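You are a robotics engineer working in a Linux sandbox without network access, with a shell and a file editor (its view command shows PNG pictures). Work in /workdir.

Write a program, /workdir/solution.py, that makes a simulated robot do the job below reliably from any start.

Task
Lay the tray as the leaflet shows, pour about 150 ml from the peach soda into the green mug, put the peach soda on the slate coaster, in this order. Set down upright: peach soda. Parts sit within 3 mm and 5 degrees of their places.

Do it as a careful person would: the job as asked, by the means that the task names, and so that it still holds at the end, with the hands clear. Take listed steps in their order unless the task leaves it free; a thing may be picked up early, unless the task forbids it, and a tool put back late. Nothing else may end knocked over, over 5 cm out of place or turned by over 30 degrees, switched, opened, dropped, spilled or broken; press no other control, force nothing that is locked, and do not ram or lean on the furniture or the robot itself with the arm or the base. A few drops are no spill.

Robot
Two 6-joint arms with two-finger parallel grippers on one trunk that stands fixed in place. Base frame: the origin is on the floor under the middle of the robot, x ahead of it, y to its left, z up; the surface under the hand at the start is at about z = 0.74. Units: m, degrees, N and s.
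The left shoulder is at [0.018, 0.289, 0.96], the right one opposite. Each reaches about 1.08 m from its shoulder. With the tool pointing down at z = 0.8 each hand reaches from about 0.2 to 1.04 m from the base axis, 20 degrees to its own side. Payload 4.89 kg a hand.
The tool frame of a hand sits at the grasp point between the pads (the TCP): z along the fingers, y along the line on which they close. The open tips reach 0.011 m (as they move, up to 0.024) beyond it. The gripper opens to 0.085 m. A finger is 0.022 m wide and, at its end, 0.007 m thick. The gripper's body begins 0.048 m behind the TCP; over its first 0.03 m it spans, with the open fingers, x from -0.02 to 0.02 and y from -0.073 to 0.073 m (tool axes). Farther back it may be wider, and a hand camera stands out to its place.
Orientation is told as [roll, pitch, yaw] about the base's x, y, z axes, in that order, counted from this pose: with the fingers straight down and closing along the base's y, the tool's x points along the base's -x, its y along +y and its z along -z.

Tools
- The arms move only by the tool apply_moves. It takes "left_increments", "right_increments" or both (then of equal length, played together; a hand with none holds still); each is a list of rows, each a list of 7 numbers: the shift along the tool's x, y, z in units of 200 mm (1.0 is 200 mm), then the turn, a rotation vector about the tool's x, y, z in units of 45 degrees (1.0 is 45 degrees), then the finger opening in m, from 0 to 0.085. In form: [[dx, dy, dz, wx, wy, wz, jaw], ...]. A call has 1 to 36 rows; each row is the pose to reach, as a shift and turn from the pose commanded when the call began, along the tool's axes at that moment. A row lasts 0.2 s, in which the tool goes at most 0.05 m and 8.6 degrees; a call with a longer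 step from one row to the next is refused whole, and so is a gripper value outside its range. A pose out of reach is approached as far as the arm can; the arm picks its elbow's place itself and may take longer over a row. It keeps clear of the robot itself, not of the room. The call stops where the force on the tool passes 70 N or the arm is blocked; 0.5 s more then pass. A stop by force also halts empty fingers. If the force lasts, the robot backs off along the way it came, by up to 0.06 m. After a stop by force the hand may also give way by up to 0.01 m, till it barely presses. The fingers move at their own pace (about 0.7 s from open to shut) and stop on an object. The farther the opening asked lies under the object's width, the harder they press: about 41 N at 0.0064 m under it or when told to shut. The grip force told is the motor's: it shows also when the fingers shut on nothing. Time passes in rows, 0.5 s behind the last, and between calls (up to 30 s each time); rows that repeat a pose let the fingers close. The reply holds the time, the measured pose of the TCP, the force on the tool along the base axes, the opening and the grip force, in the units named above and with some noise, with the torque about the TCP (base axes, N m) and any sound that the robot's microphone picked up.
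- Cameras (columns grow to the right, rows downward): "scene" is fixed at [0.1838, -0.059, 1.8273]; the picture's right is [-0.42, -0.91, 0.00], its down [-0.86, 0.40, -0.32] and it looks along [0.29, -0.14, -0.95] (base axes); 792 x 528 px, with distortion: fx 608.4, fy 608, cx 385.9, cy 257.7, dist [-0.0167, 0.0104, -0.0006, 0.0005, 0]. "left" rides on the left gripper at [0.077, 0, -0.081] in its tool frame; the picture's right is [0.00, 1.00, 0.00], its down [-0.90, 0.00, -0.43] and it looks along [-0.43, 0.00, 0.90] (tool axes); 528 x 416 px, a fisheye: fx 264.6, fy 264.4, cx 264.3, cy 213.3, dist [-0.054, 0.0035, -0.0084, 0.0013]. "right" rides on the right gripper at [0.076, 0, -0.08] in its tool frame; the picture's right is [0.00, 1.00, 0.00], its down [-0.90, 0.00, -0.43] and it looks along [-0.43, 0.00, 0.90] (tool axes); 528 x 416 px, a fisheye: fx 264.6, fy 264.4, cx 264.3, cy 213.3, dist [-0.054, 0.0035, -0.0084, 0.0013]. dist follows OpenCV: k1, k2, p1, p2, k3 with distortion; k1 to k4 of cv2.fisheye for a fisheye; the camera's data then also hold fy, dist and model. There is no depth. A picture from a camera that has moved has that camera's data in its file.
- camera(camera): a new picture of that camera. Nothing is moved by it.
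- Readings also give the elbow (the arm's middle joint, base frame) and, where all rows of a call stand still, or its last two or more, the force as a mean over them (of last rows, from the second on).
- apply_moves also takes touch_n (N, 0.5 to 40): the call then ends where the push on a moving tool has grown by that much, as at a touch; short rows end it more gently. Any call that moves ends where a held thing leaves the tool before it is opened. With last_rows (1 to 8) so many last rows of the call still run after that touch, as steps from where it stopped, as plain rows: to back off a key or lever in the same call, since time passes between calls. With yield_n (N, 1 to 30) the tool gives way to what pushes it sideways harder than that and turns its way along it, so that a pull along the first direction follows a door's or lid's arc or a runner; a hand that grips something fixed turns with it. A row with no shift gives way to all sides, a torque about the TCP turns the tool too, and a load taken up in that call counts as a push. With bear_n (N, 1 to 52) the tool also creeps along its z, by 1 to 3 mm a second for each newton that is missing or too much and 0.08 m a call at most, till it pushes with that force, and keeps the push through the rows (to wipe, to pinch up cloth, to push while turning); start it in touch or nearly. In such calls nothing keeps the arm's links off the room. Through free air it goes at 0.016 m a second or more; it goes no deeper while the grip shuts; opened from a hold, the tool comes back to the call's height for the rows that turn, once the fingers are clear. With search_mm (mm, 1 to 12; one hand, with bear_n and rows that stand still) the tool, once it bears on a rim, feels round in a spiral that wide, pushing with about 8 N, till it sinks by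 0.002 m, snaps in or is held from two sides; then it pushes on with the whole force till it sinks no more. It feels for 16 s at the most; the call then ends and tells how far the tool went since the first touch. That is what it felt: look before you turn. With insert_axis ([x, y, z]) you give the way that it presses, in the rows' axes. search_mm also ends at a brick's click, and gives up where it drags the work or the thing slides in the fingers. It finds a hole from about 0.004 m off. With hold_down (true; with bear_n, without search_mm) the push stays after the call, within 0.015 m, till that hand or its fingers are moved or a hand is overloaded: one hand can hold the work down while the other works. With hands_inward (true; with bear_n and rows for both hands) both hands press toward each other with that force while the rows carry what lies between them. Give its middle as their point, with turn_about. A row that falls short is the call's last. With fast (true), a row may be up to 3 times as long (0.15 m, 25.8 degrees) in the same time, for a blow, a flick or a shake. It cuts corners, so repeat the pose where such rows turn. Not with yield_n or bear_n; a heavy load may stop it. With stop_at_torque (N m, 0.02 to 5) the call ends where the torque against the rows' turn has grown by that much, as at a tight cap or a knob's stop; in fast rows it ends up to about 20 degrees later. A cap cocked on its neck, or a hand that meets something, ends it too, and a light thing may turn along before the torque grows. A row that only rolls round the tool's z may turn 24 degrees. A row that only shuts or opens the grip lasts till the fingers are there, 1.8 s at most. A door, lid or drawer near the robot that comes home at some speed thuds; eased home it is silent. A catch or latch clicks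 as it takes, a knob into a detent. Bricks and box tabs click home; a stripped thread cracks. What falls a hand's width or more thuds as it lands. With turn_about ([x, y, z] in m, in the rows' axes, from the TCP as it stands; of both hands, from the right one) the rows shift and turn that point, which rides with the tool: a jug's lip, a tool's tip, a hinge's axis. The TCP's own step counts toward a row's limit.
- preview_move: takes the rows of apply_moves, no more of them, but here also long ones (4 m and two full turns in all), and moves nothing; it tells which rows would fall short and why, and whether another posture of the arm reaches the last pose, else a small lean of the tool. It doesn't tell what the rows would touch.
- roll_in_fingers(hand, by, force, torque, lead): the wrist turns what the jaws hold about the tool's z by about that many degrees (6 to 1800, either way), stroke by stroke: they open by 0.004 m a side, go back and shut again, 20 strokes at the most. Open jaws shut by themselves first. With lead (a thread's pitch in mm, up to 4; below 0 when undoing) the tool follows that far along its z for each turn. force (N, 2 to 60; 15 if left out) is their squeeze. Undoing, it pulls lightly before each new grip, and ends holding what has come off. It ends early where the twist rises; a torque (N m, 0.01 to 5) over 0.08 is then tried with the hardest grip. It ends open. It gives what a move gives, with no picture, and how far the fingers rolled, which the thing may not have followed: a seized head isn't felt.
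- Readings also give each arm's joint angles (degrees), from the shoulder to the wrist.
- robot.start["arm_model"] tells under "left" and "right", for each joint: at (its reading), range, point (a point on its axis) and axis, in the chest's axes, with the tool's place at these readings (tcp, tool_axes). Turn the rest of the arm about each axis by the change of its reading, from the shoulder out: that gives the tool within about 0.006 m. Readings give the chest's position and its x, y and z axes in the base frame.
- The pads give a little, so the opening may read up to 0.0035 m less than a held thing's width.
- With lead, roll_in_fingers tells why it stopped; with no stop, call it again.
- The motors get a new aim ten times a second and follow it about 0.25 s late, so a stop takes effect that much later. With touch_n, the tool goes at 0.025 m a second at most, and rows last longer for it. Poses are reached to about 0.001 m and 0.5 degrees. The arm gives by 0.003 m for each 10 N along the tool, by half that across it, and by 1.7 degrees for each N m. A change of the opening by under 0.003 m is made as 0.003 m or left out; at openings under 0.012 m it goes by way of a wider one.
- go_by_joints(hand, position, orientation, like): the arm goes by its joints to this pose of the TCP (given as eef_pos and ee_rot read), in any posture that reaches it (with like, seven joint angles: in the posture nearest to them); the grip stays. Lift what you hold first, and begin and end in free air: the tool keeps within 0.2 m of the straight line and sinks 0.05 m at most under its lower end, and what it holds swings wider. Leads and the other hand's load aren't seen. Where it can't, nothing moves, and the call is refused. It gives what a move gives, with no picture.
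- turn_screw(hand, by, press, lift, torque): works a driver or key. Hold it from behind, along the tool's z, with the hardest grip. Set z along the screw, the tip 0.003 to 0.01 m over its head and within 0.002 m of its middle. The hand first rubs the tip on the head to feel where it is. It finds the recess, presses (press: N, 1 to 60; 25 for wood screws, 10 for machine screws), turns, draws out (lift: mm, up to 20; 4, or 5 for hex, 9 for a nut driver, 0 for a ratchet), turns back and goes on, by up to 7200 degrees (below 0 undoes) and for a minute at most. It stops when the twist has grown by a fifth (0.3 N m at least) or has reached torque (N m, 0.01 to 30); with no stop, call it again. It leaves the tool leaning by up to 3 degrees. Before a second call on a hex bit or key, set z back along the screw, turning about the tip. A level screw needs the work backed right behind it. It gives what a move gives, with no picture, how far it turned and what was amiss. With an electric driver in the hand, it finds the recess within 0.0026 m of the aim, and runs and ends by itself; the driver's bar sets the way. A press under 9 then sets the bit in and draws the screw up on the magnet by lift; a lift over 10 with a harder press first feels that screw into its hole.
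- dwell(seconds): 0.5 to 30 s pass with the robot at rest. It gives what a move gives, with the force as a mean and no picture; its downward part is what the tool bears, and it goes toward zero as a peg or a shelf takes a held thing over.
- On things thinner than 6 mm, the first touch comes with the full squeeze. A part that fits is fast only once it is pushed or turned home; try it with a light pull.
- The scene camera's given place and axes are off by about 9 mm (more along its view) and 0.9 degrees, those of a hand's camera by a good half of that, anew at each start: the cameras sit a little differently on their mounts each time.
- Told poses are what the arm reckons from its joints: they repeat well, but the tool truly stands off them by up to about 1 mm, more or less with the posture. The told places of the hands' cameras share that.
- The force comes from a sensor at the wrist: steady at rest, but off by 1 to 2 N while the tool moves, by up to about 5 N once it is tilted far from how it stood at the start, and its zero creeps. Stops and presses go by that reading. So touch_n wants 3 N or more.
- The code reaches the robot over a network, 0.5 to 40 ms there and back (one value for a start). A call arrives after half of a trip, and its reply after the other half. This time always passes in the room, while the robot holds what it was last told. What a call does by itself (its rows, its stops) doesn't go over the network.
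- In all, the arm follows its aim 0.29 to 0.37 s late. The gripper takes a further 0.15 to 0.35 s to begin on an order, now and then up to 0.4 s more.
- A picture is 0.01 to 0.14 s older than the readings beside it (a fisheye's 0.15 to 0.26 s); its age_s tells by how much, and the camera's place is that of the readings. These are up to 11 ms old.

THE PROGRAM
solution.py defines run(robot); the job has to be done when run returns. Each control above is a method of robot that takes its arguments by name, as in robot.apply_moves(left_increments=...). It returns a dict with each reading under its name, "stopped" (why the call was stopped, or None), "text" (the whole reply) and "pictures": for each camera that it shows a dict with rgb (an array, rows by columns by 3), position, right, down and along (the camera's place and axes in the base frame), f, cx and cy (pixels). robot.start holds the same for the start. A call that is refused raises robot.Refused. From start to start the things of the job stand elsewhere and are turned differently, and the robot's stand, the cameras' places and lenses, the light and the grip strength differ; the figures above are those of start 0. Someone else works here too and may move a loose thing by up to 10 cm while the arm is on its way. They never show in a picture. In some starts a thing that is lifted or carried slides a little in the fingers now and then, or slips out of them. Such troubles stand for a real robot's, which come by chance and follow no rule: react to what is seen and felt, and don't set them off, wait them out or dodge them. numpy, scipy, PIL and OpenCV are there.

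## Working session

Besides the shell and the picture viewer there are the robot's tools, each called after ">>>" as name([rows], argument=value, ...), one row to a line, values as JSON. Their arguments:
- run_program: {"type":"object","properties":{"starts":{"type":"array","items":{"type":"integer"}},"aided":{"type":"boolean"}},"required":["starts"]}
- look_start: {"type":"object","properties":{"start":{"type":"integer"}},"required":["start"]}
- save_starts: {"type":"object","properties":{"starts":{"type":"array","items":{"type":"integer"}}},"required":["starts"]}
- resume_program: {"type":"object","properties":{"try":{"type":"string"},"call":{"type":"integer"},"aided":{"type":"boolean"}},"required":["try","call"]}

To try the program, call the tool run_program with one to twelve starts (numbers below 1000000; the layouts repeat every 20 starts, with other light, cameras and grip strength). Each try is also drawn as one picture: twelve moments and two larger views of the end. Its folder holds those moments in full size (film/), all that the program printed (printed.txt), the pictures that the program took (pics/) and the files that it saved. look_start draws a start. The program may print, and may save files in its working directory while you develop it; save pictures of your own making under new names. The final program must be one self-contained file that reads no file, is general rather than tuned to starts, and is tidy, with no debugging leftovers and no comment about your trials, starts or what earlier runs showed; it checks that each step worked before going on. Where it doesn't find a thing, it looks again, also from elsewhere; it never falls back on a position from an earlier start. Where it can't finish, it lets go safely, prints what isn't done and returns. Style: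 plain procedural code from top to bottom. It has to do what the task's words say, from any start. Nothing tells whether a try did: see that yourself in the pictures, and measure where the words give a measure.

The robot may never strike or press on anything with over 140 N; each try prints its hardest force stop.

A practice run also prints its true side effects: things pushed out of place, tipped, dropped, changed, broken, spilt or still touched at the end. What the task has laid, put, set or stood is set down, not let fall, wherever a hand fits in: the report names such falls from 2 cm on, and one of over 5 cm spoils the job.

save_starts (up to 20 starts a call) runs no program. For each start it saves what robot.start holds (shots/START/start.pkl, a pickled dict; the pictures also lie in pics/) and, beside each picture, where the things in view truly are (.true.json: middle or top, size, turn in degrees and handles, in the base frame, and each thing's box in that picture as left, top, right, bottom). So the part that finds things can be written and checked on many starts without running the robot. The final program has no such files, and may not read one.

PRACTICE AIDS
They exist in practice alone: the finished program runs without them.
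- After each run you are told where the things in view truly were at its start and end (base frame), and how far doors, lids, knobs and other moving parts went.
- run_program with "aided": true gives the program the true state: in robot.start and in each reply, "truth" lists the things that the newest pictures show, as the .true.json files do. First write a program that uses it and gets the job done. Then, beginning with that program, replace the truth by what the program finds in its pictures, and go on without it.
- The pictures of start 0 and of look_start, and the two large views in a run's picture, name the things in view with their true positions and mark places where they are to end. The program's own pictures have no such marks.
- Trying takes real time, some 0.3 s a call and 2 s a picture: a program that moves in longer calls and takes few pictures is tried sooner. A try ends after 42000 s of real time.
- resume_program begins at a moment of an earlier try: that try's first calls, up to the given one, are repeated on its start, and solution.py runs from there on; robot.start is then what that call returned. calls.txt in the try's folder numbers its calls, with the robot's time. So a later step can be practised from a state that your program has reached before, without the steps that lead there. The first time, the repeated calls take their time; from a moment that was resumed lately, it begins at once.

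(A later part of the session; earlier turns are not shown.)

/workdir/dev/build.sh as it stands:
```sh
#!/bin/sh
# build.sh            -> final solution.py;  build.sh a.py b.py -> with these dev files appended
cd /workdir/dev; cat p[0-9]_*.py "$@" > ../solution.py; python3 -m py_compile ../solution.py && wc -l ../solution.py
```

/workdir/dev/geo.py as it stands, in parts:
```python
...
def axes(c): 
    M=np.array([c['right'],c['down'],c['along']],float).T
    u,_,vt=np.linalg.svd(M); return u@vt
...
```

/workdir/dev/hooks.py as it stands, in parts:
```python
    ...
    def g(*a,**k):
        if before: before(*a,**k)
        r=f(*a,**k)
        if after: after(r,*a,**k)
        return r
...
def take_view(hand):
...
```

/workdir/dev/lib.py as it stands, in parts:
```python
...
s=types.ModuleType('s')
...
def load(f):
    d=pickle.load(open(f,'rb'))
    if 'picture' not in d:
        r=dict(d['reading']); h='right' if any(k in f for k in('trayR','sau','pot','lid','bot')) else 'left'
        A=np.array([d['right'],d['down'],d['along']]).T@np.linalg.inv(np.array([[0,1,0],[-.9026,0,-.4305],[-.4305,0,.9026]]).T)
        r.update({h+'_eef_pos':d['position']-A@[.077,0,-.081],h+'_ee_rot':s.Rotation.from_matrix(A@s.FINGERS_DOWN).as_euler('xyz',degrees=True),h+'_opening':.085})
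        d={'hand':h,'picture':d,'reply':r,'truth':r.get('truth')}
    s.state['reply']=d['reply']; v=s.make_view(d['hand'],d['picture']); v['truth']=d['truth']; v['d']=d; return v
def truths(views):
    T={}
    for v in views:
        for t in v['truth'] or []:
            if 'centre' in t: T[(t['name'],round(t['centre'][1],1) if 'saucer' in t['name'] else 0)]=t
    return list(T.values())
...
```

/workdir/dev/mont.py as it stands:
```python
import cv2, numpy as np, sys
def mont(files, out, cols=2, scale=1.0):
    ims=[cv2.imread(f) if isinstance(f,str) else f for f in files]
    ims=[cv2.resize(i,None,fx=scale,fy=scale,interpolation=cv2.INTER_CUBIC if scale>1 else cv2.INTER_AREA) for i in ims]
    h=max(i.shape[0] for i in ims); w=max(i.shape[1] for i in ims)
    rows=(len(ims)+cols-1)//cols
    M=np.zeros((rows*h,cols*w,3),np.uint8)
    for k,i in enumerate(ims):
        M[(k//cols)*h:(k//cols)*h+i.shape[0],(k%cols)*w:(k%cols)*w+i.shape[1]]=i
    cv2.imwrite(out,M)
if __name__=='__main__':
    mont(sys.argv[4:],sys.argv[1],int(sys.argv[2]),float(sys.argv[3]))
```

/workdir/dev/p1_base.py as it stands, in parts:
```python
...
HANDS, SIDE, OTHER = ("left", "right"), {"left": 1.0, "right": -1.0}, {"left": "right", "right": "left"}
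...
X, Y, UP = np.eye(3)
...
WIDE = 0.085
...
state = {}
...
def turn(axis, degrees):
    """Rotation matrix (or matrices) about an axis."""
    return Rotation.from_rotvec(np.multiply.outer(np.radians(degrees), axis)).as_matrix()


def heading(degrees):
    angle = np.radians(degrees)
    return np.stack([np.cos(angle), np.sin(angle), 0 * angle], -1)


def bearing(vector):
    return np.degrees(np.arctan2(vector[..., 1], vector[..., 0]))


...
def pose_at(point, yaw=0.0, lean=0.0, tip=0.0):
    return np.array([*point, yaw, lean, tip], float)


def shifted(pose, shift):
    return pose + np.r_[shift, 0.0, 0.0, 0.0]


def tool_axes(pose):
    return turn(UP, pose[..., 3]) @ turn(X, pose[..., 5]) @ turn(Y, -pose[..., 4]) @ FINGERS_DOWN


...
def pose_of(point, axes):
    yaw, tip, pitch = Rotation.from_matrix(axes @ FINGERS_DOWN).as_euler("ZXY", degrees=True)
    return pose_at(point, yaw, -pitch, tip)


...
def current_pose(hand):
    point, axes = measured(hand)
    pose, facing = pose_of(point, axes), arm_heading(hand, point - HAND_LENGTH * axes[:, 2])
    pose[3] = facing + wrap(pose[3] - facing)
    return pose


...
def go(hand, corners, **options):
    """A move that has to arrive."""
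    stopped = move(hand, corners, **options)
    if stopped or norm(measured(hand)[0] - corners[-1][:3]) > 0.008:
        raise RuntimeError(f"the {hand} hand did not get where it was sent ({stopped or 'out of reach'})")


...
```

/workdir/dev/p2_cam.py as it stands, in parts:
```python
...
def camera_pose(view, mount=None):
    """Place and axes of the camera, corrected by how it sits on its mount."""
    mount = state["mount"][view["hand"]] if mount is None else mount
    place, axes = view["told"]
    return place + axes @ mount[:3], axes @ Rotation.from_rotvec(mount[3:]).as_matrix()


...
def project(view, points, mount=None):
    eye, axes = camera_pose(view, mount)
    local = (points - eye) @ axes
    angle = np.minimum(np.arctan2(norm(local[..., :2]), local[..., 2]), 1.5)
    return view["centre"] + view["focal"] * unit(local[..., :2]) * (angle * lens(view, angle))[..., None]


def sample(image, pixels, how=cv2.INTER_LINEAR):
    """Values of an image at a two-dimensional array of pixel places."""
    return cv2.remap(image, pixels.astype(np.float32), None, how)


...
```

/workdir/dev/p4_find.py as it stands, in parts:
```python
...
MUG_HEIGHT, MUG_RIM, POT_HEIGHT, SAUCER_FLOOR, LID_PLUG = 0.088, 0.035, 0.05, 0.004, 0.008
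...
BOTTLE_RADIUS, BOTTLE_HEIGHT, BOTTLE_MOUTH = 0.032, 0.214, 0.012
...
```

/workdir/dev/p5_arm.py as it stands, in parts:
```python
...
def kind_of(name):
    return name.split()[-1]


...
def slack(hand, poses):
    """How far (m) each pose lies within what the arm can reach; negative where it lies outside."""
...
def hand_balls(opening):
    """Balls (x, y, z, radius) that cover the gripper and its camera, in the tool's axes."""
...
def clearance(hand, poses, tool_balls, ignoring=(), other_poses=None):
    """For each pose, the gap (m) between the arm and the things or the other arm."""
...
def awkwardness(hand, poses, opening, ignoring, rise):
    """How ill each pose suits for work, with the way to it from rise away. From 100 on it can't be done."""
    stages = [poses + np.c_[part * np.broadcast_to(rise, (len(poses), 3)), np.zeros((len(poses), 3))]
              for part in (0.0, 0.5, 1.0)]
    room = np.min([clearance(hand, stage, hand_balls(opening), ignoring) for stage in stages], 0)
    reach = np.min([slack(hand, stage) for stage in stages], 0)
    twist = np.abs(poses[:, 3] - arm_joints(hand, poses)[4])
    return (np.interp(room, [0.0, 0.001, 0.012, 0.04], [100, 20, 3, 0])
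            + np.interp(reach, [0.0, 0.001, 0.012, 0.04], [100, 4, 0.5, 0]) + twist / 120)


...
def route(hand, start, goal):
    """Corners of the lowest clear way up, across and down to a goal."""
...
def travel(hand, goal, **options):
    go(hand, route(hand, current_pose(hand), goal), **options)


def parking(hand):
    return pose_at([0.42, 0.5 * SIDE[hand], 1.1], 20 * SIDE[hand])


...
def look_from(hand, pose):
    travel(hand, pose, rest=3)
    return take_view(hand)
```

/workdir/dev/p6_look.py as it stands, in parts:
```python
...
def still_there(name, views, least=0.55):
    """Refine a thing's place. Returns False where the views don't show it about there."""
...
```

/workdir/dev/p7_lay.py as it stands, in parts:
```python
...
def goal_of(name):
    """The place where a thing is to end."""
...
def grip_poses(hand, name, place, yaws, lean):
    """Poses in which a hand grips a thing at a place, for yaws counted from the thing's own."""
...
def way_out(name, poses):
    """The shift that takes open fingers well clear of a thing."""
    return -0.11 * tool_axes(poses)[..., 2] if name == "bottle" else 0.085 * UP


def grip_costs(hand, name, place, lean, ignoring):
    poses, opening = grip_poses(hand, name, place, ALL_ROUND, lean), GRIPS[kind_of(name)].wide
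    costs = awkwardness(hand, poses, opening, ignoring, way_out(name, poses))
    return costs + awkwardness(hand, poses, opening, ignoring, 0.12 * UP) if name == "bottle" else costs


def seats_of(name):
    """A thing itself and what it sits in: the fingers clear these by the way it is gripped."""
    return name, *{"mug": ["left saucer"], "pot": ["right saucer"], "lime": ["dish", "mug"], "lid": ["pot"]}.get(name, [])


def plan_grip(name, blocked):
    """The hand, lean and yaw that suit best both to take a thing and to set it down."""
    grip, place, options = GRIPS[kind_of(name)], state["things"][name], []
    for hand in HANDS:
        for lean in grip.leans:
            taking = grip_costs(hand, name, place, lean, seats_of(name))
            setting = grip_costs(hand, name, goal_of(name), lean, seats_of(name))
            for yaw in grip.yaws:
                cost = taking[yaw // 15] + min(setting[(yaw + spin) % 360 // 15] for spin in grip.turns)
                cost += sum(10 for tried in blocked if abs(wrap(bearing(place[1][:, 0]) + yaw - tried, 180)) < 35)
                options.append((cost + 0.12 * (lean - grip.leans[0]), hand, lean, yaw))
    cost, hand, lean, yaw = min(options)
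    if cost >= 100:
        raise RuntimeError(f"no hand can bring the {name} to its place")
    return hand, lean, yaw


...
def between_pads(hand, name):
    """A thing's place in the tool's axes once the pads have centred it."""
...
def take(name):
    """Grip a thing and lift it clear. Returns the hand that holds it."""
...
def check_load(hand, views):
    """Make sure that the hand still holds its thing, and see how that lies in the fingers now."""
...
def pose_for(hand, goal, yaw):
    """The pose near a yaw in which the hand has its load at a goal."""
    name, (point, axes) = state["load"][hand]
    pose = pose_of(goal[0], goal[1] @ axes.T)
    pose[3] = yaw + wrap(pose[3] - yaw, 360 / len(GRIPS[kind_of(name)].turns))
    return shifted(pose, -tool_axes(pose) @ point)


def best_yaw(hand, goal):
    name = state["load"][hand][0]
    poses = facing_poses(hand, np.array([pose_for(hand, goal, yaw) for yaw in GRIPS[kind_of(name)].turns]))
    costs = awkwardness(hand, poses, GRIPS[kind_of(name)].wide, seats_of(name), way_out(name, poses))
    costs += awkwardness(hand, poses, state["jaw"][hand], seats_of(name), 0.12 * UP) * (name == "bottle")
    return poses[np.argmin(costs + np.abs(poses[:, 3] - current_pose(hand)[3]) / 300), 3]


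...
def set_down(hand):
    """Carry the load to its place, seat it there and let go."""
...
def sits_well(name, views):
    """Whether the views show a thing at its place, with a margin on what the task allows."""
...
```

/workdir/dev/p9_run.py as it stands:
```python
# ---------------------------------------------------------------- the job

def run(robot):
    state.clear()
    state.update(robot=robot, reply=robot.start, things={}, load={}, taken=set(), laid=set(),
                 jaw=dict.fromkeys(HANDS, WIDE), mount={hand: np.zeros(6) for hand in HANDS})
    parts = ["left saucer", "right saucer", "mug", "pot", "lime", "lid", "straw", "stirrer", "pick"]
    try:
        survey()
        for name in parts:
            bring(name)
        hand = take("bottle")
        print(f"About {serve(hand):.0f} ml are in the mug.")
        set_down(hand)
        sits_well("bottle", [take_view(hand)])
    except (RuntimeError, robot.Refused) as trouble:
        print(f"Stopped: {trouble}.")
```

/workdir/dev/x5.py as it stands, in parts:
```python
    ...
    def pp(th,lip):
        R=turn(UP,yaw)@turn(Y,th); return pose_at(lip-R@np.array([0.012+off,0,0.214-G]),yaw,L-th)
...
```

```bash
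cd /workdir/dev; cat > p8_pour.py <<'EOF'
# ---------------------------------------------------------------- pouring

WANTED_ML, MUG_FLOOR = 150.0, 0.01
# The bottle's lip by its tilt: how far it stays short of the mug's middle, and how high over the rim.
LIP_TILTS = (0, 30, 50, 65, 75, 85, 95)
LIP_SHORT = (0.06, 0.025, 0.006, 0.006, 0.006, 0.006, 0.008)
LIP_HIGH = (0.23, 0.16, 0.09, 0.046, 0.03, 0.021, 0.018)
SAFE_TILT, FIRST_TILT, LAST_TILT, ML_PER_DEGREE = 55.0, 66.0, 105.0, 18.0


def mug_radius(height):
    return np.interp(height, [MUG_FLOOR, MUG_HEIGHT], [0.0284, 0.0339])


def wall_blueness(view, heights):
    """How blue the mug's far wall looks at each height. The soda and its foam are bluer than the glass."""
    mug = state["things"]["mug"][0]
    around = heading(bearing(mug - camera_pose(view)[0]) + np.linspace(-35, 35, 21))
    wall = mug + mug_radius(heights)[:, None, None] * around + heights[:, None, None] * UP
    return np.median(sample(view["image"], project(view, wall)) @ [0.0, -0.55, 1.0], 1)


def ml_in_mug(view, empty):
    """The amount in the mug, from the height up to which its wall looks other than in the empty mug."""
    heights = np.arange(0.002, 0.0855, 0.0005)
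    change = wall_blueness(view, heights) - wall_blueness(empty, heights)
    steps = [min(change[k - 8:k].mean(), np.median(change[:k]) + 0.08) - change[k + 1:k + 9].mean()
             for k in range(8, len(heights) - 8)]
    if max(steps) < 0.04:
        return 0.0
    k = 8 + int(np.argmax(steps))
    wet, dry = change[k - 8:k - 4].mean(), change[k + 5:k + 9].mean()
    level = heights[k - 6] + 0.0005 * (np.clip((change[k - 6:k + 7] - dry) / max(wet - dry, 0.01), 0, 1).sum() - 0.5)
    return max(1e6 * np.pi * mug_radius((level + MUG_FLOOR) / 2) ** 2 * (level - MUG_FLOOR), 1.0)


def pouring_poses(hand, yaw, tilts):
    """The poses in which the bottle is tilted so far toward yaw, its lip over the mug and beside the lime."""
    _, (point, axes) = state["load"][hand]
    aim = state["things"]["mug"][0] + MUG_HEIGHT * UP - 0.004 * SIDE[hand] * heading(yaw + 90)
    poses = []
    for tilt in tilts:
        lip = aim - np.interp(tilt, LIP_TILTS, LIP_SHORT) * heading(yaw) + np.interp(tilt, LIP_TILTS, LIP_HIGH) * UP
        pose = pose_of(lip, turn(UP, yaw) @ turn(Y, tilt) @ axes.T)
        poses.append(shifted(pose, -tool_axes(pose) @ (point + axes @ [BOTTLE_MOUTH, 0.0, BOTTLE_HEIGHT])))
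    return np.array(poses)


def tilt_bottle(hand, yaw, start, end, rest=0):
    tilts = np.linspace(start, end, 2 + int(abs(end - start) / 7))[1:]
    go(hand, pouring_poses(hand, yaw, tilts), step=0.049, swing=8.4, rest=rest)


def pouring_yaw(hand):
    def cost(yaw):
        poses = pouring_poses(hand, yaw, LIP_TILTS)
        return awkwardness(hand, poses, state["jaw"][hand], ["mug"], 0.0 * UP).max() + abs(abs(yaw) - 50) / 10
    return min(-SIDE[hand] * np.arange(20, 61, 5), key=cost)


def watch(watcher, point, busy):
    """Look at a point from its side with the free hand, clear of the other hand's busy poses."""
    side = SIDE[watcher]
    poses = np.array([pose_at(point + [ahead, side * aside, high], 0, 0, -side * 30)
                      for aside, high in ((0.1, 0.13), (0.115, 0.15), (0.135, 0.18), (0.16, 0.21))
                      for ahead in (0.04, 0.01, -0.02)])
    room = clearance(watcher, poses, hand_balls(WIDE), other_poses=busy)
    state["jaw"][watcher] = WIDE
    return look_from(watcher, poses[np.argmax(np.minimum(room, 0.03) - (slack(watcher, poses) < 0))])


def pour(hand, yaw, empty, tilt, poured):
    """Tilt the bottle on, watching the level, till enough is on its way; then tilt back. Returns the last tilt."""
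    tilt_bottle(hand, yaw, SAFE_TILT, tilt)
    history = [(state["reply"]["t"] - 0.7, poured)] * 2
    while True:
        poured = max(ml_in_mug(take_view(OTHER[hand]), empty), poured - 3)
        history.append((state["reply"]["t"], poured))
        rate = max((poured - history[-3][1]) / (history[-1][0] - history[-3][0]), 0.0)
        missing = WANTED_ML - poured - 1.1 * rate
        if missing <= 0 or tilt >= LAST_TILT or len(history) > 60:
            break
        wanted_rate = np.clip(missing / 1.5, 10, 20)
        change = np.clip(0.7 * rate / ML_PER_DEGREE + 0.5 * (wanted_rate ** 0.5 - rate ** 0.5), -1.5, 2.5)
        tilt_bottle(hand, yaw, tilt, tilt + change)
        tilt += change
    tilt_bottle(hand, yaw, tilt, SAFE_TILT)
    return tilt


def serve(hand):
    """Pour the wanted amount from the bottle in a hand into the mug. Returns what the mug then holds."""
    yaw, watcher = pouring_yaw(hand), OTHER[hand]
    travel(hand, pouring_poses(hand, yaw, [0])[0], eased=True)
    view = watch(watcher, state["things"]["mug"][0] + MUG_HEIGHT * UP, pouring_poses(hand, yaw, LIP_TILTS))
    if not still_there("mug", [view], 0.4):
        raise RuntimeError("the mug is not under the bottle")
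    tilt_bottle(hand, yaw, 0, SAFE_TILT, rest=2)
    empty = take_view(watcher)
    check_load(hand, [empty, take_view(hand)])
    tilt, poured = FIRST_TILT, 0.0
    for _ in range(3):
        tilt = pour(hand, yaw, empty, tilt, poured) - 1
        poured = ml_in_mug(take_view(watcher), empty)
        if poured > WANTED_ML - 10:
            break
    tilt_bottle(hand, yaw, SAFE_TILT, 0)
    return poured


EOF
python3 - <<'EOF'
p=open('p9_run.py').read()
p=p.replace("        serve()\n","""        hand = take("bottle")
        print(f"About {serve(hand):.0f} ml are in the mug.")
        set_down(hand)
        sits_well("bottle", [take_view(hand)])
""")
open('p9_run.py','w').write(p)
EOF
cat > dry.py <<'EOF'
def pour(hand,yaw,empty,tilt,poured): return tilt
def ml_in_mug(view,empty): return 150.0
EOF
cat > t_plan.py <<'EOF'
# offline kinematic dry run of the planner on true places of all layouts
from lib import *
import json,time
NM={'pot':'olive pot','lid':'olive pot lid','mug':'green mug','lime':'lime slice','block':'straw block','coaster':'slate coaster','bottle':'peach soda','tray':'drinks tray','straw':'steel straw','stirrer':'stirrer','pick':'olive pick','leaflet':'leaflet'}
def setpose(h,p): s.state['reply'].update({h+'_eef_pos':p[:3],h+'_ee_rot':s.Rotation.from_matrix(s.tool_axes(p)@s.FINGERS_DOWN).as_euler('xyz',degrees=True)})
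def trav(h,p):
    r=s.route(h,s.current_pose(h),p); setpose(h,p); return f"{r[0][2]*100:.0f}"+'v'*(len(r)>3)
for d in sorted(glob.glob('../runs/00[56]_*'))[int(sys.argv[1])::2]:
    T=truths([load(f'{d}/{h}{k}.pkl') for k in range(4) for h in s.HANDS]); th={}
    for k,n in NM.items():
        t=[t for t in T if t['name']==n][0]; c=np.array(t['centre']); y=t['yaw']
        if k=='mug': c-=.0175*s.heading(y)
        if k in('leaflet','block','tray'): y+=90
        if k=='leaflet': c+=s.turn(s.UP,y)@[-0.064,-0.151,0]
        if k!='lime': c[2]=t['foot_top_z'][0]
        th[k]=(c,s.turn(s.UP,y if k in('mug','lime','leaflet','block','tray') else 0))
    th['right saucer'],th['left saucer']=[(np.r_[t['centre'][:2],.74],np.eye(3)) for t in sorted([t for t in load(f'{d}/right0.pkl')['truth'] if 'saucer' in t['name']],key=lambda t:t['centre'][1])]
    s.state.update(things=th,load={},taken=set(),laid=set(),jaw=dict.fromkeys(s.HANDS,.085),reply={})
    for h in s.HANDS: setpose(h,s.parking(h))
    line=d[-2:]; t0=time.time()
    try:
      for n in ["left saucer","right saucer","mug","pot","lime","lid","straw","stirrer","pick","bottle"]:
        h,lean,yaw=s.plan_grip(n,[]); g=s.GRIPS[s.kind_of(n)]; trav(s.OTHER[h],s.parking(s.OTHER[h]))
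        p=s.grip_poses(h,n,th[n],[yaw],lean)[0]; c1=s.grip_costs(h,n,th[n],lean,s.seats_of(n))[yaw//15]
        trav(h,s.shifted(p,s.way_out(n,p))); setpose(h,p); s.state['load'][h]=n,s.between_pads(h,n); s.state['jaw'][h]=g.tight; setpose(h,s.shifted(p,(.02+g.seat)*s.UP))
        x=''
        if n=='bottle':
            y=s.pouring_yaw(h); x=f" pour {y:.0f} z"+trav(h,s.pouring_poses(h,y,[0])[0]); s.look_from=lambda hh,pp:trav(hh,pp)+str((pp[:3]-th['mug'][0])*100)
            x+=' w'+s.watch(s.OTHER[h],th['mug'][0]+.088*s.UP,s.pouring_poses(h,y,s.LIP_TILTS))
        q=s.pose_for(h,s.goal_of(n),s.best_yaw(h,s.goal_of(n))); c2=s.awkwardness(h,q[None],g.wide,s.seats_of(n),s.way_out(n,q[None]))[0]
        z=trav(h,s.shifted(q,(g.seat+.025)*s.UP)); th[n]=s.goal_of(n); s.state['load'].pop(h); setpose(h,s.shifted(q,s.way_out(n,q)))
        if n=='bottle' or lean or max(c1,c2)>3: line+=f" | {n[:4]} {h[0]}{lean} {p[3]:.0f}>{q[3]:.0f} c{c1:.0f},{c2:.0f} z{z}{x}"
    except RuntimeError as e: line+=f' FAIL {n} {e}'
    print(line,f'{time.time()-t0:.0f}s')
EOF
export OMP_NUM_THREADS=1; (python3 t_plan.py 0 > o0 2>&1 &  python3 t_plan.py 1 > o1 2>&1; wait); sort o0 o1
```

```text
21 | righ l15 -60>-30 c1,1 z82v | pick l15 0>-30 c0,0 z94v | bott r65 -45>-15 c1,0 z97 pour 50 z97 w110[ 4.  16.  29.8] 1s
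22 | mug l15 -78>-75 c1,1 z89 | lid r15 105>30 c1,0 z89 | bott r65 -30>0 c0,0 z97 pour 50 z97 w110[ 4.  16.  29.8] 1s
23 | lid r15 15>30 c0,0 z89 | bott l65 -45>-30 c0,0 z95v pour -50 z97 w110[  4.  -16.   29.8] 2s
24 | lid r15 0>15 c0,0 z89 | pick l15 0>-30 c0,0 z92v | bott r65 -15>0 c0,0 z97 pour 50 z97 w110[ 4.  16.  29.8] 2s
25 | mug l15 64>-105 c0,1 z89 | bott l65 -60>-30 c0,0 z95v pour -50 z97 w110[  4.  -16.   29.8] 2s
26 | lid r15 15>30 c0,0 z89 | bott l65 -45>-30 c0,0 z95v pour -50 z97 w110[  4.  -16.   29.8] 2s
27 FAIL lime no hand can bring the lime to its place 1s
28 | lid r15 0>30 c0,0 z89 | bott l65 -75>-45 c0,2 z95v pour -50 z97 w110[  4.  -16.   29.8] 2s
29 | righ l15 -45>-30 c0,1 z82 | lid r15 45>30 c0,0 z89 | pick l15 0>-30 c0,0 z96v | bott r65 -15>0 c0,0 z97 pour 50 z97 w110[ 4.  16.  29.8] 1s
30 | lime r15 36>-0 c0,0 z94 | lid r15 -135>15 c2,0 z89 | bott r65 -60>-30 c2,0 z97 pour 50 z97v w110[ 4.  16.  29.8] 1s
31 | lid r15 -15>15 c0,0 z89 | bott r65 75>-15 c1,0 z97 pour 50 z97 w110[ 4.  16.  29.8] 1s
32 | bott l65 -45>-15 c0,0 z95v pour -50 z97 w110[  4.  -16.   29.8] 2s
33 | mug l15 -119>-105 c1,1 z89 | lid r15 75>30 c1,0 z89 | bott r65 -45>-15 c1,0 z97 pour 50 z97 w110[ 4.  16.  29.8] 1s
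34 | lid r15 0>15 c0,0 z89 | bott r65 -90>-15 c2,0 z97 pour 50 z97 w110[ 4.  16.  29.8] 1s
35 | mug l15 -29>-90 c0,1 z89 | lid r15 -45>15 c1,0 z89 | pick l15 0>-30 c0,0 z92v | bott r65 -15>0 c0,0 z97 pour 50 z97 w110[ 4.  16.  29.8] 1s
36 | lid l15 -30>-30 c0,0 z89 | bott r65 -30>0 c1,0 z97 pour 50 z97 w110[ 4.  16.  29.8] 1s
37 | lid r15 60>30 c1,0 z93v | bott r65 15>-15 c0,0 z97 pour 50 z97 w110[ 4.  16.  29.8] 1s
38 | lid r15 -75>15 c1,0 z89 | bott r65 -45>-15 c1,0 z97 pour 50 z97 w110[ 4.  16.  29.8] 1s
39 | bott r65 -75>0 c2,0 z97 pour 50 z97 w110[ 4.  16.  29.8] 1s
40 | lid r15 -135>15 c1,0 z89 | stir r15 60>30 c0,0 z101v | bott r65 45>-45 c2,1 z97v pour 50 z97v w110[ 4.  16.  29.8] 1s
```

```bash
cd /workdir/dev; python3 - <<'EOF'
p=open('p5_arm.py').read()
p=p.replace("    room = np.min([clearance(hand, stage, hand_balls(opening), ignoring) for stage in stages], 0)","    parked = parking(OTHER[hand])[None]\n    room = np.min([clearance(hand, stage, hand_balls(opening), ignoring, parked) for stage in stages], 0)")
open('p5_arm.py','w').write(p)
p=open('p8_pour.py').read()
p=p.replace("""    poses = np.array([pose_at(point + [ahead, side * aside, high], 0, 0, -side * 30)
                      for aside, high in ((0.1, 0.13), (0.115, 0.15), (0.135, 0.18), (0.16, 0.21))
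                      for ahead in (0.04, 0.01, -0.02)])""","""    poses = np.array([pose_at(point + [ahead, side * aside, 1.3 * aside - 0.02], 0, 0, -side * 30)
                      for aside in np.arange(0.11, 0.2, 0.01) for ahead in (0.04, 0.07, 0.01)])""")
p=p.replace("np.minimum(room, 0.03)","np.minimum(room, 0.02)")
open('p8_pour.py','w').write(p)
p=open('p7_lay.py').read()
p=p.replace("options.append((cost + 0.12 * (lean - grip.leans[0]), hand, lean, yaw))","""cost += 0.12 * (lean - grip.leans[0]) + 4 * (name == "bottle" and hand == "left")
                options.append((cost, hand, lean, yaw))""")
open('p7_lay.py','w').write(p)
EOF
export OMP_NUM_THREADS=1; (python3 t_plan.py 0 > o0 2>&1 &  python3 t_plan.py 1 > o1 2>&1; wait); sort o0 o1; ./build.sh hooks.py dry.py
```

```text
21 | righ l15 -60>-30 c1,1 z82v | pick l15 0>-30 c0,0 z94v | bott r65 -45>-15 c1,0 z97 pour 50 z97 w110[ 7.  11.  21.1] 1s
22 | bott r65 -30>0 c0,0 z97 pour 50 z97 w110[ 7.  11.  21.1] 1s
23 | bott r65 -45>-15 c1,0 z97 pour 50 z97 w110[ 7.  11.  21.1] 2s
24 | pick l15 0>-30 c0,0 z92v | bott r65 -15>0 c0,0 z97 pour 50 z97 w110[ 7.  11.  21.1] 1s
25 | bott r65 -75>-15 c2,0 z97 pour 50 z97 w110[ 7.  11.  21.1] 1s
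26 | bott r65 -45>15 c2,0 z97 pour 60 z97 w110[ 7.  11.  21.1] 1s
27 | bott r65 -105>-15 c2,0 z97 pour 50 z97v w110[ 7.  11.  21.1] 1s
28 | bott r65 -75>60 c2,1 z97v pour 50 z97v w110[ 7.  11.  21.1] 1s
29 | righ l15 -45>-30 c0,1 z82 | pick l15 0>-30 c0,0 z96v | bott r65 -15>0 c0,0 z97 pour 50 z97 w110[ 7.  11.  21.1] 1s
30 | lime r15 36>-0 c0,0 z94 | bott r65 -60>-30 c2,0 z97 pour 50 z97v w110[ 7.  11.  21.1] 1s
31 | bott r65 75>-15 c1,0 z97 pour 50 z97 w110[ 7.  11.  21.1] 1s
32 | bott r65 -45>0 c2,0 z97 pour 60 z97 w110[ 7.  11.  21.1] 1s
33 | bott r65 -45>-15 c1,0 z97 pour 50 z97 w110[ 7.  11.  21.1] 1s
34 | bott r65 -90>-15 c2,0 z97 pour 50 z97 w110[ 7.  11.  21.1] 1s
35 | pick l15 0>-30 c0,0 z92v | bott r65 -15>0 c0,0 z97 pour 50 z97 w110[ 7.  11.  21.1] 1s
36 | lid l15 -30>-30 c0,0 z89 | bott r65 -30>0 c1,0 z97 pour 50 z97 w110[ 7.  11.  21.1] 1s
37 | bott r65 15>-15 c0,0 z97 pour 50 z97 w110[ 7.  11.  21.1] 1s
38 | bott r65 -45>-15 c1,0 z97 pour 50 z97 w110[ 7.  11.  21.1] 1s
39 | bott r65 -75>0 c2,0 z97 pour 50 z97 w110[ 7.  11.  21.1] 1s
40 | lid r15 -135>15 c1,0 z89 | bott r65 45>-45 c2,1 z97v pour 50 z97v w110[ 7.  11.  21.1] 1s
1373 ../solution.py
```

>>> run_program(starts=[41,42,43,44,45,46,47,48], aided=true)

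```text
start 41: the program ran to its end; ended at 358 s after 196 calls; force stops 0; side effects: none; picture: runs/009_start41/film.png
truly, at the start (base frame, m): cork saucer middle [0.432, 0.07, 0.748], turned -115.0 degrees; cork saucer middle [0.701, -0.287, 0.748], turned -147.0 degrees; green mug middle [0.544, 0.219, 0.784], turned 95.0 degrees; lime slice middle [0.612, 0.369, 0.78], turned -2.0 degrees; olive pot middle [0.464, -0.138, 0.765], turned 138.0 degrees; olive pot lid middle [0.565, -0.297, 0.756], turned -97.0 degrees; steel straw middle [0.667, 0.171, 0.826], turned -110.0 degrees; stirrer middle [0.7, 0.265, 0.816], turned -110.0 degrees; olive pick middle [0.683, 0.218, 0.792], turned -110.0 degrees; peach soda middle [0.536, -0.417, 0.847], turned -114.0 degrees; slate coaster top [0.71, -0.457, 0.748], turned -108.0 degrees; straw block middle [0.683, 0.218, 0.758], turned -110.0 degrees; garnish dish middle [0.647, 0.368, 0.76], turned -92.0 degrees; drinks tray middle [0.64, -0.05, 0.76], turned -90.0 degrees
truly, at the end (base frame, m): cork saucer middle [0.624, 0.023, 0.757], turned -128.0 degrees; cork saucer middle [0.624, -0.123, 0.757], turned -116.0 degrees; green mug middle [0.624, 0.039, 0.797], turned 91.0 degrees; lime slice middle [0.659, 0.022, 0.841], turned 0.0 degrees; olive pot middle [0.623, -0.123, 0.778], turned 152.0 degrees; olive pot lid middle [0.623, -0.123, 0.811], turned -66.0 degrees; steel straw middle [0.701, 0.079, 0.835], turned -120.0 degrees; stirrer middle [0.726, -0.088, 0.771], turned 148.0 degrees; olive pick middle [0.683, 0.218, 0.792], turned -110.0 degrees; peach soda middle [0.536, -0.417, 0.847], turned -114.0 degrees; slate coaster top [0.71, -0.457, 0.748], turned -108.0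 degrees; drinks tray middle [0.64, -0.05, 0.76], turned -90.0 degrees; leaflet middle [0.888, -0.093, 0.873], turned -89.0 degrees; straw block middle [0.683, 0.218, 0.758], turned -110.0 degrees; bottle cap middle [0.485, -0.534, 0.748], turned -159.0 degrees
Stopped: the stirrer could not be seen from close by.

start 42: the program ran to its end; ended at 355 s after 191 calls; force stops 0; side effects: none; picture: runs/009_start42/film.png
truly, at the start (base frame, m): cork saucer middle [0.46, 0.135, 0.748], turned -133.0 degrees; cork saucer middle [0.611, -0.23, 0.748], turned -87.0 degrees; green mug middle [0.658, 0.373, 0.784], turned 87.0 degrees; lime slice middle [0.478, 0.399, 0.78], turned 19.0 degrees; olive pot middle [0.481, -0.151, 0.765], turned 143.0 degrees; olive pot lid middle [0.822, -0.21, 0.756], turned 114.0 degrees; steel straw middle [0.776, 0.261, 0.826], turned -89.0 degrees; stirrer middle [0.774, 0.361, 0.816], turned -89.0 degrees; olive pick middle [0.775, 0.311, 0.792], turned -89.0 degrees; peach soda middle [0.643, -0.406, 0.847], turned -75.0 degrees; slate coaster top [0.759, -0.333, 0.748], turned -89.0 degrees; garnish dish middle [0.511, 0.411, 0.76], turned -71.0 degrees; drinks tray middle [0.64, 0.05, 0.76], turned -90.0 degrees
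truly, at the end (base frame, m): cork saucer middle [0.623, 0.122, 0.757], turned -148.0 degrees; cork saucer middle [0.623, -0.023, 0.757], turned -72.0 degrees; green mug middle [0.623, 0.138, 0.797], turned 88.0 degrees; lime slice middle [0.657, 0.121, 0.841], turned 0.0 degrees; olive pot middle [0.624, -0.024, 0.778], turned 156.0 degrees; olive pot lid middle [0.623, -0.023, 0.811], turned 110.0 degrees; steel straw middle [0.701, 0.179, 0.835], turned -105.0 degrees; stirrer middle [0.701, 0.049, 0.825], turned 179.0 degrees; olive pick middle [0.701, -0.081, 0.802], turned -120.0 degrees; peach soda middle [0.763, -0.331, 0.855], turned -51.0 degrees; slate coaster top [0.759, -0.333, 0.748], turned -89.0 degrees; slate coaster middle [0.759, -0.333, 0.744], turned -89.0 degrees; bottle cap middle [0.555, -0.461, 0.748], turned -149.0 degrees; straw block middle [0.775, 0.311, 0.758], turned -89.0 degrees; drinks tray middle [0.64, 0.05, 0.76], turned -90.0 degrees; leaflet middle [0.928, 0.068, 0.873], turned -86.0 degrees
About 150 ml are in the mug.

start 43: the program ran to its end; ended at 326 s after 191 calls; force stops 0; side effects: none; picture: runs/009_start43/film.png
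truly, at the start (base frame, m): cork saucer middle [0.661, 0.379, 0.748], turned 157.0 degrees; cork saucer middle [0.558, -0.194, 0.748], turned 91.0 degrees; green mug middle [0.849, 0.557, 0.784], turned 51.0 degrees; lime slice middle [0.495, 0.41, 0.78], turned -14.0 degrees; olive pot middle [0.657, -0.127, 0.765], turned 159.0 degrees; olive pot lid middle [0.823, -0.182, 0.756], turned -144.0 degrees; steel straw middle [0.793, 0.339, 0.826], turned -105.0 degrees; stirrer middle [0.819, 0.436, 0.816], turned -105.0 degrees; olive pick middle [0.806, 0.387, 0.792], turned -105.0 degrees; peach soda middle [0.561, -0.349, 0.847], turned -162.0 degrees; slate coaster top [0.679, -0.311, 0.748], turned 6.0 degrees; garnish dish middle [0.529, 0.402, 0.76], turned -104.0 degrees
truly, at the end (base frame, m): cork saucer middle [0.672, 0.173, 0.757], turned 118.0 degrees; cork saucer middle [0.673, 0.028, 0.757], turned 76.0 degrees; green mug middle [0.674, 0.19, 0.797], turned 90.0 degrees; lime slice middle [0.708, 0.172, 0.841], turned 0.0 degrees; olive pot middle [0.673, 0.028, 0.778], turned -154.0 degrees; olive pot lid middle [0.672, 0.028, 0.811], turned -125.0 degrees; steel straw middle [0.75, 0.23, 0.835], turned -105.0 degrees; stirrer middle [0.753, 0.102, 0.826], turned -143.0 degrees; olive pick middle [0.806, 0.387, 0.792], turned -105.0 degrees; peach soda middle [0.561, -0.349, 0.847], turned -162.0 degrees; slate coaster top [0.679, -0.311, 0.748], turned 6.0 degrees; drinks tray middle [0.69, 0.1, 0.76], turned -90.0 degrees; leaflet middle [0.999, 0.149, 0.873], turned -98.0 degrees; straw block middle [0.806, 0.387, 0.758], turned -105.0 degrees; bottle cap middle [0.539, -0.434, 0.748], turned -172.0 degrees; garnish dish middle [0.529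, 0.402, 0.76], turned -104.0 degrees
Stopped: the stirrer does not stay at its place.

start 44: the program ran to its end; ended at 285 s after 158 calls; force stops 0; side effects: none; picture: runs/009_start44/film.png
truly, at the start (base frame, m): cork saucer middle [0.651, 0.282, 0.748], turned 110.0 degrees; cork saucer middle [0.529, -0.314, 0.748], turned 32.0 degrees; green mug middle [0.935, 0.351, 0.784], turned -82.0 degrees; lime slice middle [0.554, 0.397, 0.78], turned 19.0 degrees; olive pot middle [0.543, -0.125, 0.765], turned 15.0 degrees; olive pot lid middle [0.684, -0.283, 0.756], turned -4.0 degrees; steel straw middle [0.826, 0.214, 0.826], turned -70.0 degrees; stirrer middle [0.792, 0.308, 0.816], turned -70.0 degrees; olive pick middle [0.809, 0.261, 0.792], turned -70.0 degrees; peach soda middle [0.739, -0.404, 0.847], turned 81.0 degrees; slate coaster top [0.83, -0.286, 0.748], turned -93.0 degrees; garnish dish middle [0.588, 0.409, 0.76], turned -71.0 degrees
truly, at the end (base frame, m): cork saucer middle [0.673, 0.073, 0.757], turned 96.0 degrees; cork saucer middle [0.674, -0.071, 0.757], turned 67.0 degrees; green mug middle [0.673, 0.089, 0.797], turned 90.0 degrees; lime slice middle [0.707, 0.073, 0.841], turned 0.0 degrees; olive pot middle [0.673, -0.071, 0.778], turned 45.0 degrees; olive pot lid middle [0.673, -0.071, 0.811], turned 10.0 degrees; steel straw middle [0.75, 0.13, 0.835], turned -80.0 degrees; stirrer middle [0.75, 0.0, 0.825], turned -45.0 degrees; olive pick middle [0.867, 0.01, 0.746], turned -19.0 degrees; peach soda middle [0.739, -0.404, 0.847], turned 81.0 degrees; slate coaster top [0.83, -0.286, 0.748], turned -93.0 degrees; leaflet middle [1.019, 0.006, 0.873], turned -96.0 degrees; drinks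 tray middle [0.69, 0.0, 0.76], turned -90.0 degrees; straw block middle [0.809, 0.261, 0.758], turned -70.0 degrees; slate coaster middle [0.83, -0.286, 0.744], turned -93.0 degrees; bottle cap middle [0.631, -0.454, 0.748], turned 171.0 degrees
Stopped: the left hand did not get where it was sent (stopped in row 10 (left hand): the held thing left the tool; the commanded pose is now the measured one).

start 45: the program ran to its end; ended at 322 s after 177 calls; force stops 0; side effects: none; picture: runs/009_start45/film.png
truly, at the start (base frame, m): cork saucer middle [0.458, 0.241, 0.748], turned -81.0 degrees; cork saucer middle [0.467, -0.018, 0.748], turned 11.0 degrees; green mug middle [0.578, 0.371, 0.784], turned -101.0 degrees; lime slice middle [0.428, 0.485, 0.78], turned -2.0 degrees; olive pot middle [0.755, -0.272, 0.765], turned 15.0 degrees; olive pot lid middle [0.776, -0.112, 0.756], turned 0.0 degrees; steel straw middle [0.699, 0.351, 0.826], turned -101.0 degrees; stirrer middle [0.718, 0.449, 0.816], turned -101.0 degrees; olive pick middle [0.708, 0.4, 0.792], turned -101.0 degrees; peach soda middle [0.5, -0.282, 0.847], turned -150.0 degrees; slate coaster top [0.628, -0.239, 0.748], turned 7.0 degrees
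truly, at the end (base frame, m): cork saucer middle [0.623, 0.171, 0.757], turned -111.0 degrees; cork saucer middle [0.623, 0.027, 0.757], turned 11.0 degrees; green mug middle [0.623, 0.188, 0.797], turned 90.0 degrees; lime slice middle [0.658, 0.17, 0.841], turned 0.0 degrees; olive pot middle [0.624, 0.028, 0.778], turned 39.0 degrees; olive pot lid middle [0.625, 0.028, 0.811], turned 30.0 degrees; steel straw middle [0.701, 0.23, 0.835], turned -104.0 degrees; stirrer middle [0.701, 0.099, 0.825], turned 179.0 degrees; olive pick middle [0.702, -0.032, 0.802], turned -118.0 degrees; peach soda middle [0.5, -0.282, 0.847], turned -150.0 degrees; slate coaster top [0.628, -0.239, 0.748], turned 7.0 degrees; slate coaster middle [0.628, -0.239, 0.744], turned 7.0 degrees; bottle cap middle [0.527, -0.383, 0.748], turned -150.0 degrees; garnish dish middle [0.463, 0.483, 0.76], turned -92.0 degrees; drinks tray middle [0.64, 0.1, 0.76], turned -90.0 degrees
Stopped: the bottle could not be seen from close by.

start 46: the program ran to its end; ended at 298 s after 172 calls; force stops 0; side effects: none; picture: runs/009_start46/film.png
truly, at the start (base frame, m): cork saucer middle [0.533, 0.384, 0.748], turned -84.0 degrees; cork saucer middle [0.506, -0.097, 0.748], turned -86.0 degrees; green mug middle [0.644, 0.397, 0.784], turned 79.0 degrees; lime slice middle [0.523, 0.56, 0.78], turned 10.0 degrees; olive pot middle [0.538, 0.101, 0.765], turned -59.0 degrees; olive pot lid middle [0.845, -0.1, 0.756], turned 136.0 degrees; steel straw middle [0.776, 0.425, 0.826], turned -71.0 degrees; stirrer middle [0.744, 0.52, 0.816], turned -71.0 degrees; olive pick middle [0.76, 0.472, 0.792], turned -71.0 degrees; peach soda middle [0.539, -0.298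, 0.847], turned 42.0 degrees; slate coaster top [0.701, -0.203, 0.748], turned 20.0 degrees
truly, at the end (base frame, m): cork saucer middle [0.672, 0.222, 0.757], turned -99.0 degrees; cork saucer middle [0.673, 0.078, 0.757], turned -71.0 degrees; green mug middle [0.671, 0.237, 0.797], turned 90.0 degrees; lime slice middle [0.706, 0.22, 0.841], turned 0.0 degrees; olive pot middle [0.673, 0.078, 0.778], turned -77.0 degrees; olive pot lid middle [0.672, 0.078, 0.811], turned 151.0 degrees; steel straw middle [0.751, 0.279, 0.835], turned -75.0 degrees; stirrer middle [0.75, 0.15, 0.826], turned -180.0 degrees; olive pick middle [0.751, 0.022, 0.802], turned -105.0 degrees; peach soda middle [0.539, -0.298, 0.847], turned 42.0 degrees; slate coaster top [0.701, -0.203, 0.748], turned 20.0 degrees; bottle cap middle [0.554, -0.367, 0.748], turned -150.0 degrees; garnish dish middle [0.558, 0.567, 0.76], turned -80.0 degrees; slate coaster middle [0.701, -0.203, 0.744], turned 20.0 degrees
Stopped: the right hand did not get where it was sent (stopped in row 10 (right hand): the arm was blocked (arm near the robot's body); the commanded pose is now the measured one).

start 47: the program ran to its end; ended at 209 s after 125 calls; force stops 0; side effects: sv lime broken; picture: runs/009_start47/film.png
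truly, at the start (base frame, m): cork saucer middle [0.379, 0.067, 0.748], turned -130.0 degrees; cork saucer middle [0.376, -0.352, 0.748], turned 126.0 degrees; green mug middle [0.537, 0.301, 0.784], turned -119.0 degrees; lime slice middle [0.334, 0.265, 0.78], turned 2.0 degrees; olive pot middle [0.369, -0.125, 0.765], turned -107.0 degrees; olive pot lid middle [0.491, -0.319, 0.756], turned 75.0 degrees; steel straw middle [0.64, 0.19, 0.826], turned -90.0 degrees; stirrer middle [0.64, 0.29, 0.816], turned -90.0 degrees; olive pick middle [0.64, 0.24, 0.792], turned -90.0 degrees; peach soda middle [0.446, -0.522, 0.847], turned -134.0 degrees; slate coaster top [0.68, -0.431, 0.748], turned -95.0 degrees; drinks tray middle [0.54, -0.05, 0.76], turned -90.0 degrees
truly, at the end (base frame, m): cork saucer middle [0.524, 0.022, 0.757], turned -99.0 degrees; cork saucer middle [0.522, -0.122, 0.757], turned 156.0 degrees; green mug middle [0.525, 0.039, 0.797], turned 90.0 degrees; lime slice middle [0.559, 0.023, 0.841], turned 0.0 degrees; olive pot middle [0.522, -0.122, 0.778], turned -106.0 degrees; olive pot lid middle [0.52, -0.123, 0.816], turned 91.0 degrees; steel straw middle [0.64, 0.19, 0.826], turned -90.0 degrees; stirrer middle [0.64, 0.29, 0.816], turned -90.0 degrees; olive pick middle [0.64, 0.24, 0.792], turned -90.0 degrees; peach soda middle [0.446, -0.522, 0.847], turned -134.0 degrees; slate coaster top [0.68, -0.431, 0.748], turned -95.0 degrees; bottle cap middle [0.452, -0.62, 0.748], turned 166.0 degrees; garnish dish middle [0.37, 0.266, 0.76], turned -88.0 degrees; straw block middle [0.64, 0.24, 0.758], turned -90.0 degrees; slate coaster middle [0.68, -0.431, 0.744], turned -95.0 degrees
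Stopped: no hand can bring the lid to its place.

start 48: the program ran to its end; ended at 285 s after 170 calls; force stops 0; side effects: none; picture: runs/009_start48/film.png
truly, at the start (base frame, m): cork saucer middle [0.661, 0.484, 0.748], turned -9.0 degrees; cork saucer middle [0.366, -0.151, 0.748], turned 125.0 degrees; green mug middle [0.37, 0.212, 0.784], turned 105.0 degrees; lime slice middle [0.415, 0.339, 0.78], turned 29.0 degrees; olive pot middle [0.609, -0.183, 0.765], turned 120.0 degrees; olive pot lid middle [0.653, -0.342, 0.756], turned 175.0 degrees; steel straw middle [0.604, 0.27, 0.826], turned -62.0 degrees; stirrer middle [0.556, 0.358, 0.816], turned -62.0 degrees; olive pick middle [0.58, 0.314, 0.792], turned -62.0 degrees; peach soda middle [0.377, -0.294, 0.847], turned 45.0 degrees; slate coaster top [0.522, -0.358, 0.748], turned 83.0 degrees; straw block middle [0.58, 0.314, 0.758], turned -62.0 degrees; drinks tray middle [0.54, 0.05, 0.76], turned -90.0 degrees
truly, at the end (base frame, m): cork saucer middle [0.523, 0.123, 0.757], turned -53.0 degrees; cork saucer middle [0.524, -0.022, 0.757], turned 143.0 degrees; green mug middle [0.524, 0.139, 0.797], turned 90.0 degrees; lime slice middle [0.558, 0.123, 0.841], turned 0.0 degrees; olive pot middle [0.522, -0.021, 0.778], turned 150.0 degrees; olive pot lid middle [0.522, -0.022, 0.811], turned -153.0 degrees; steel straw middle [0.601, 0.18, 0.835], turned -74.0 degrees; stirrer middle [0.601, 0.05, 0.825], turned -45.0 degrees; olive pick middle [0.601, -0.08, 0.802], turned -87.0 degrees; peach soda middle [0.377, -0.294, 0.847], turned 45.0 degrees; slate coaster top [0.522, -0.358, 0.748], turned 83.0 degrees; bottle cap middle [0.359, -0.418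, 0.748], turned 164.0 degrees; slate coaster middle [0.522, -0.358, 0.744], turned 83.0 degrees; drinks tray middle [0.54, 0.05, 0.76], turned -90.0 degrees; garnish dish middle [0.446, 0.357, 0.76], turned -61.0 degrees; straw block middle [0.58, 0.314, 0.758], turned -61.0 degrees
Stopped: the bottle could not be seen from close by.
```

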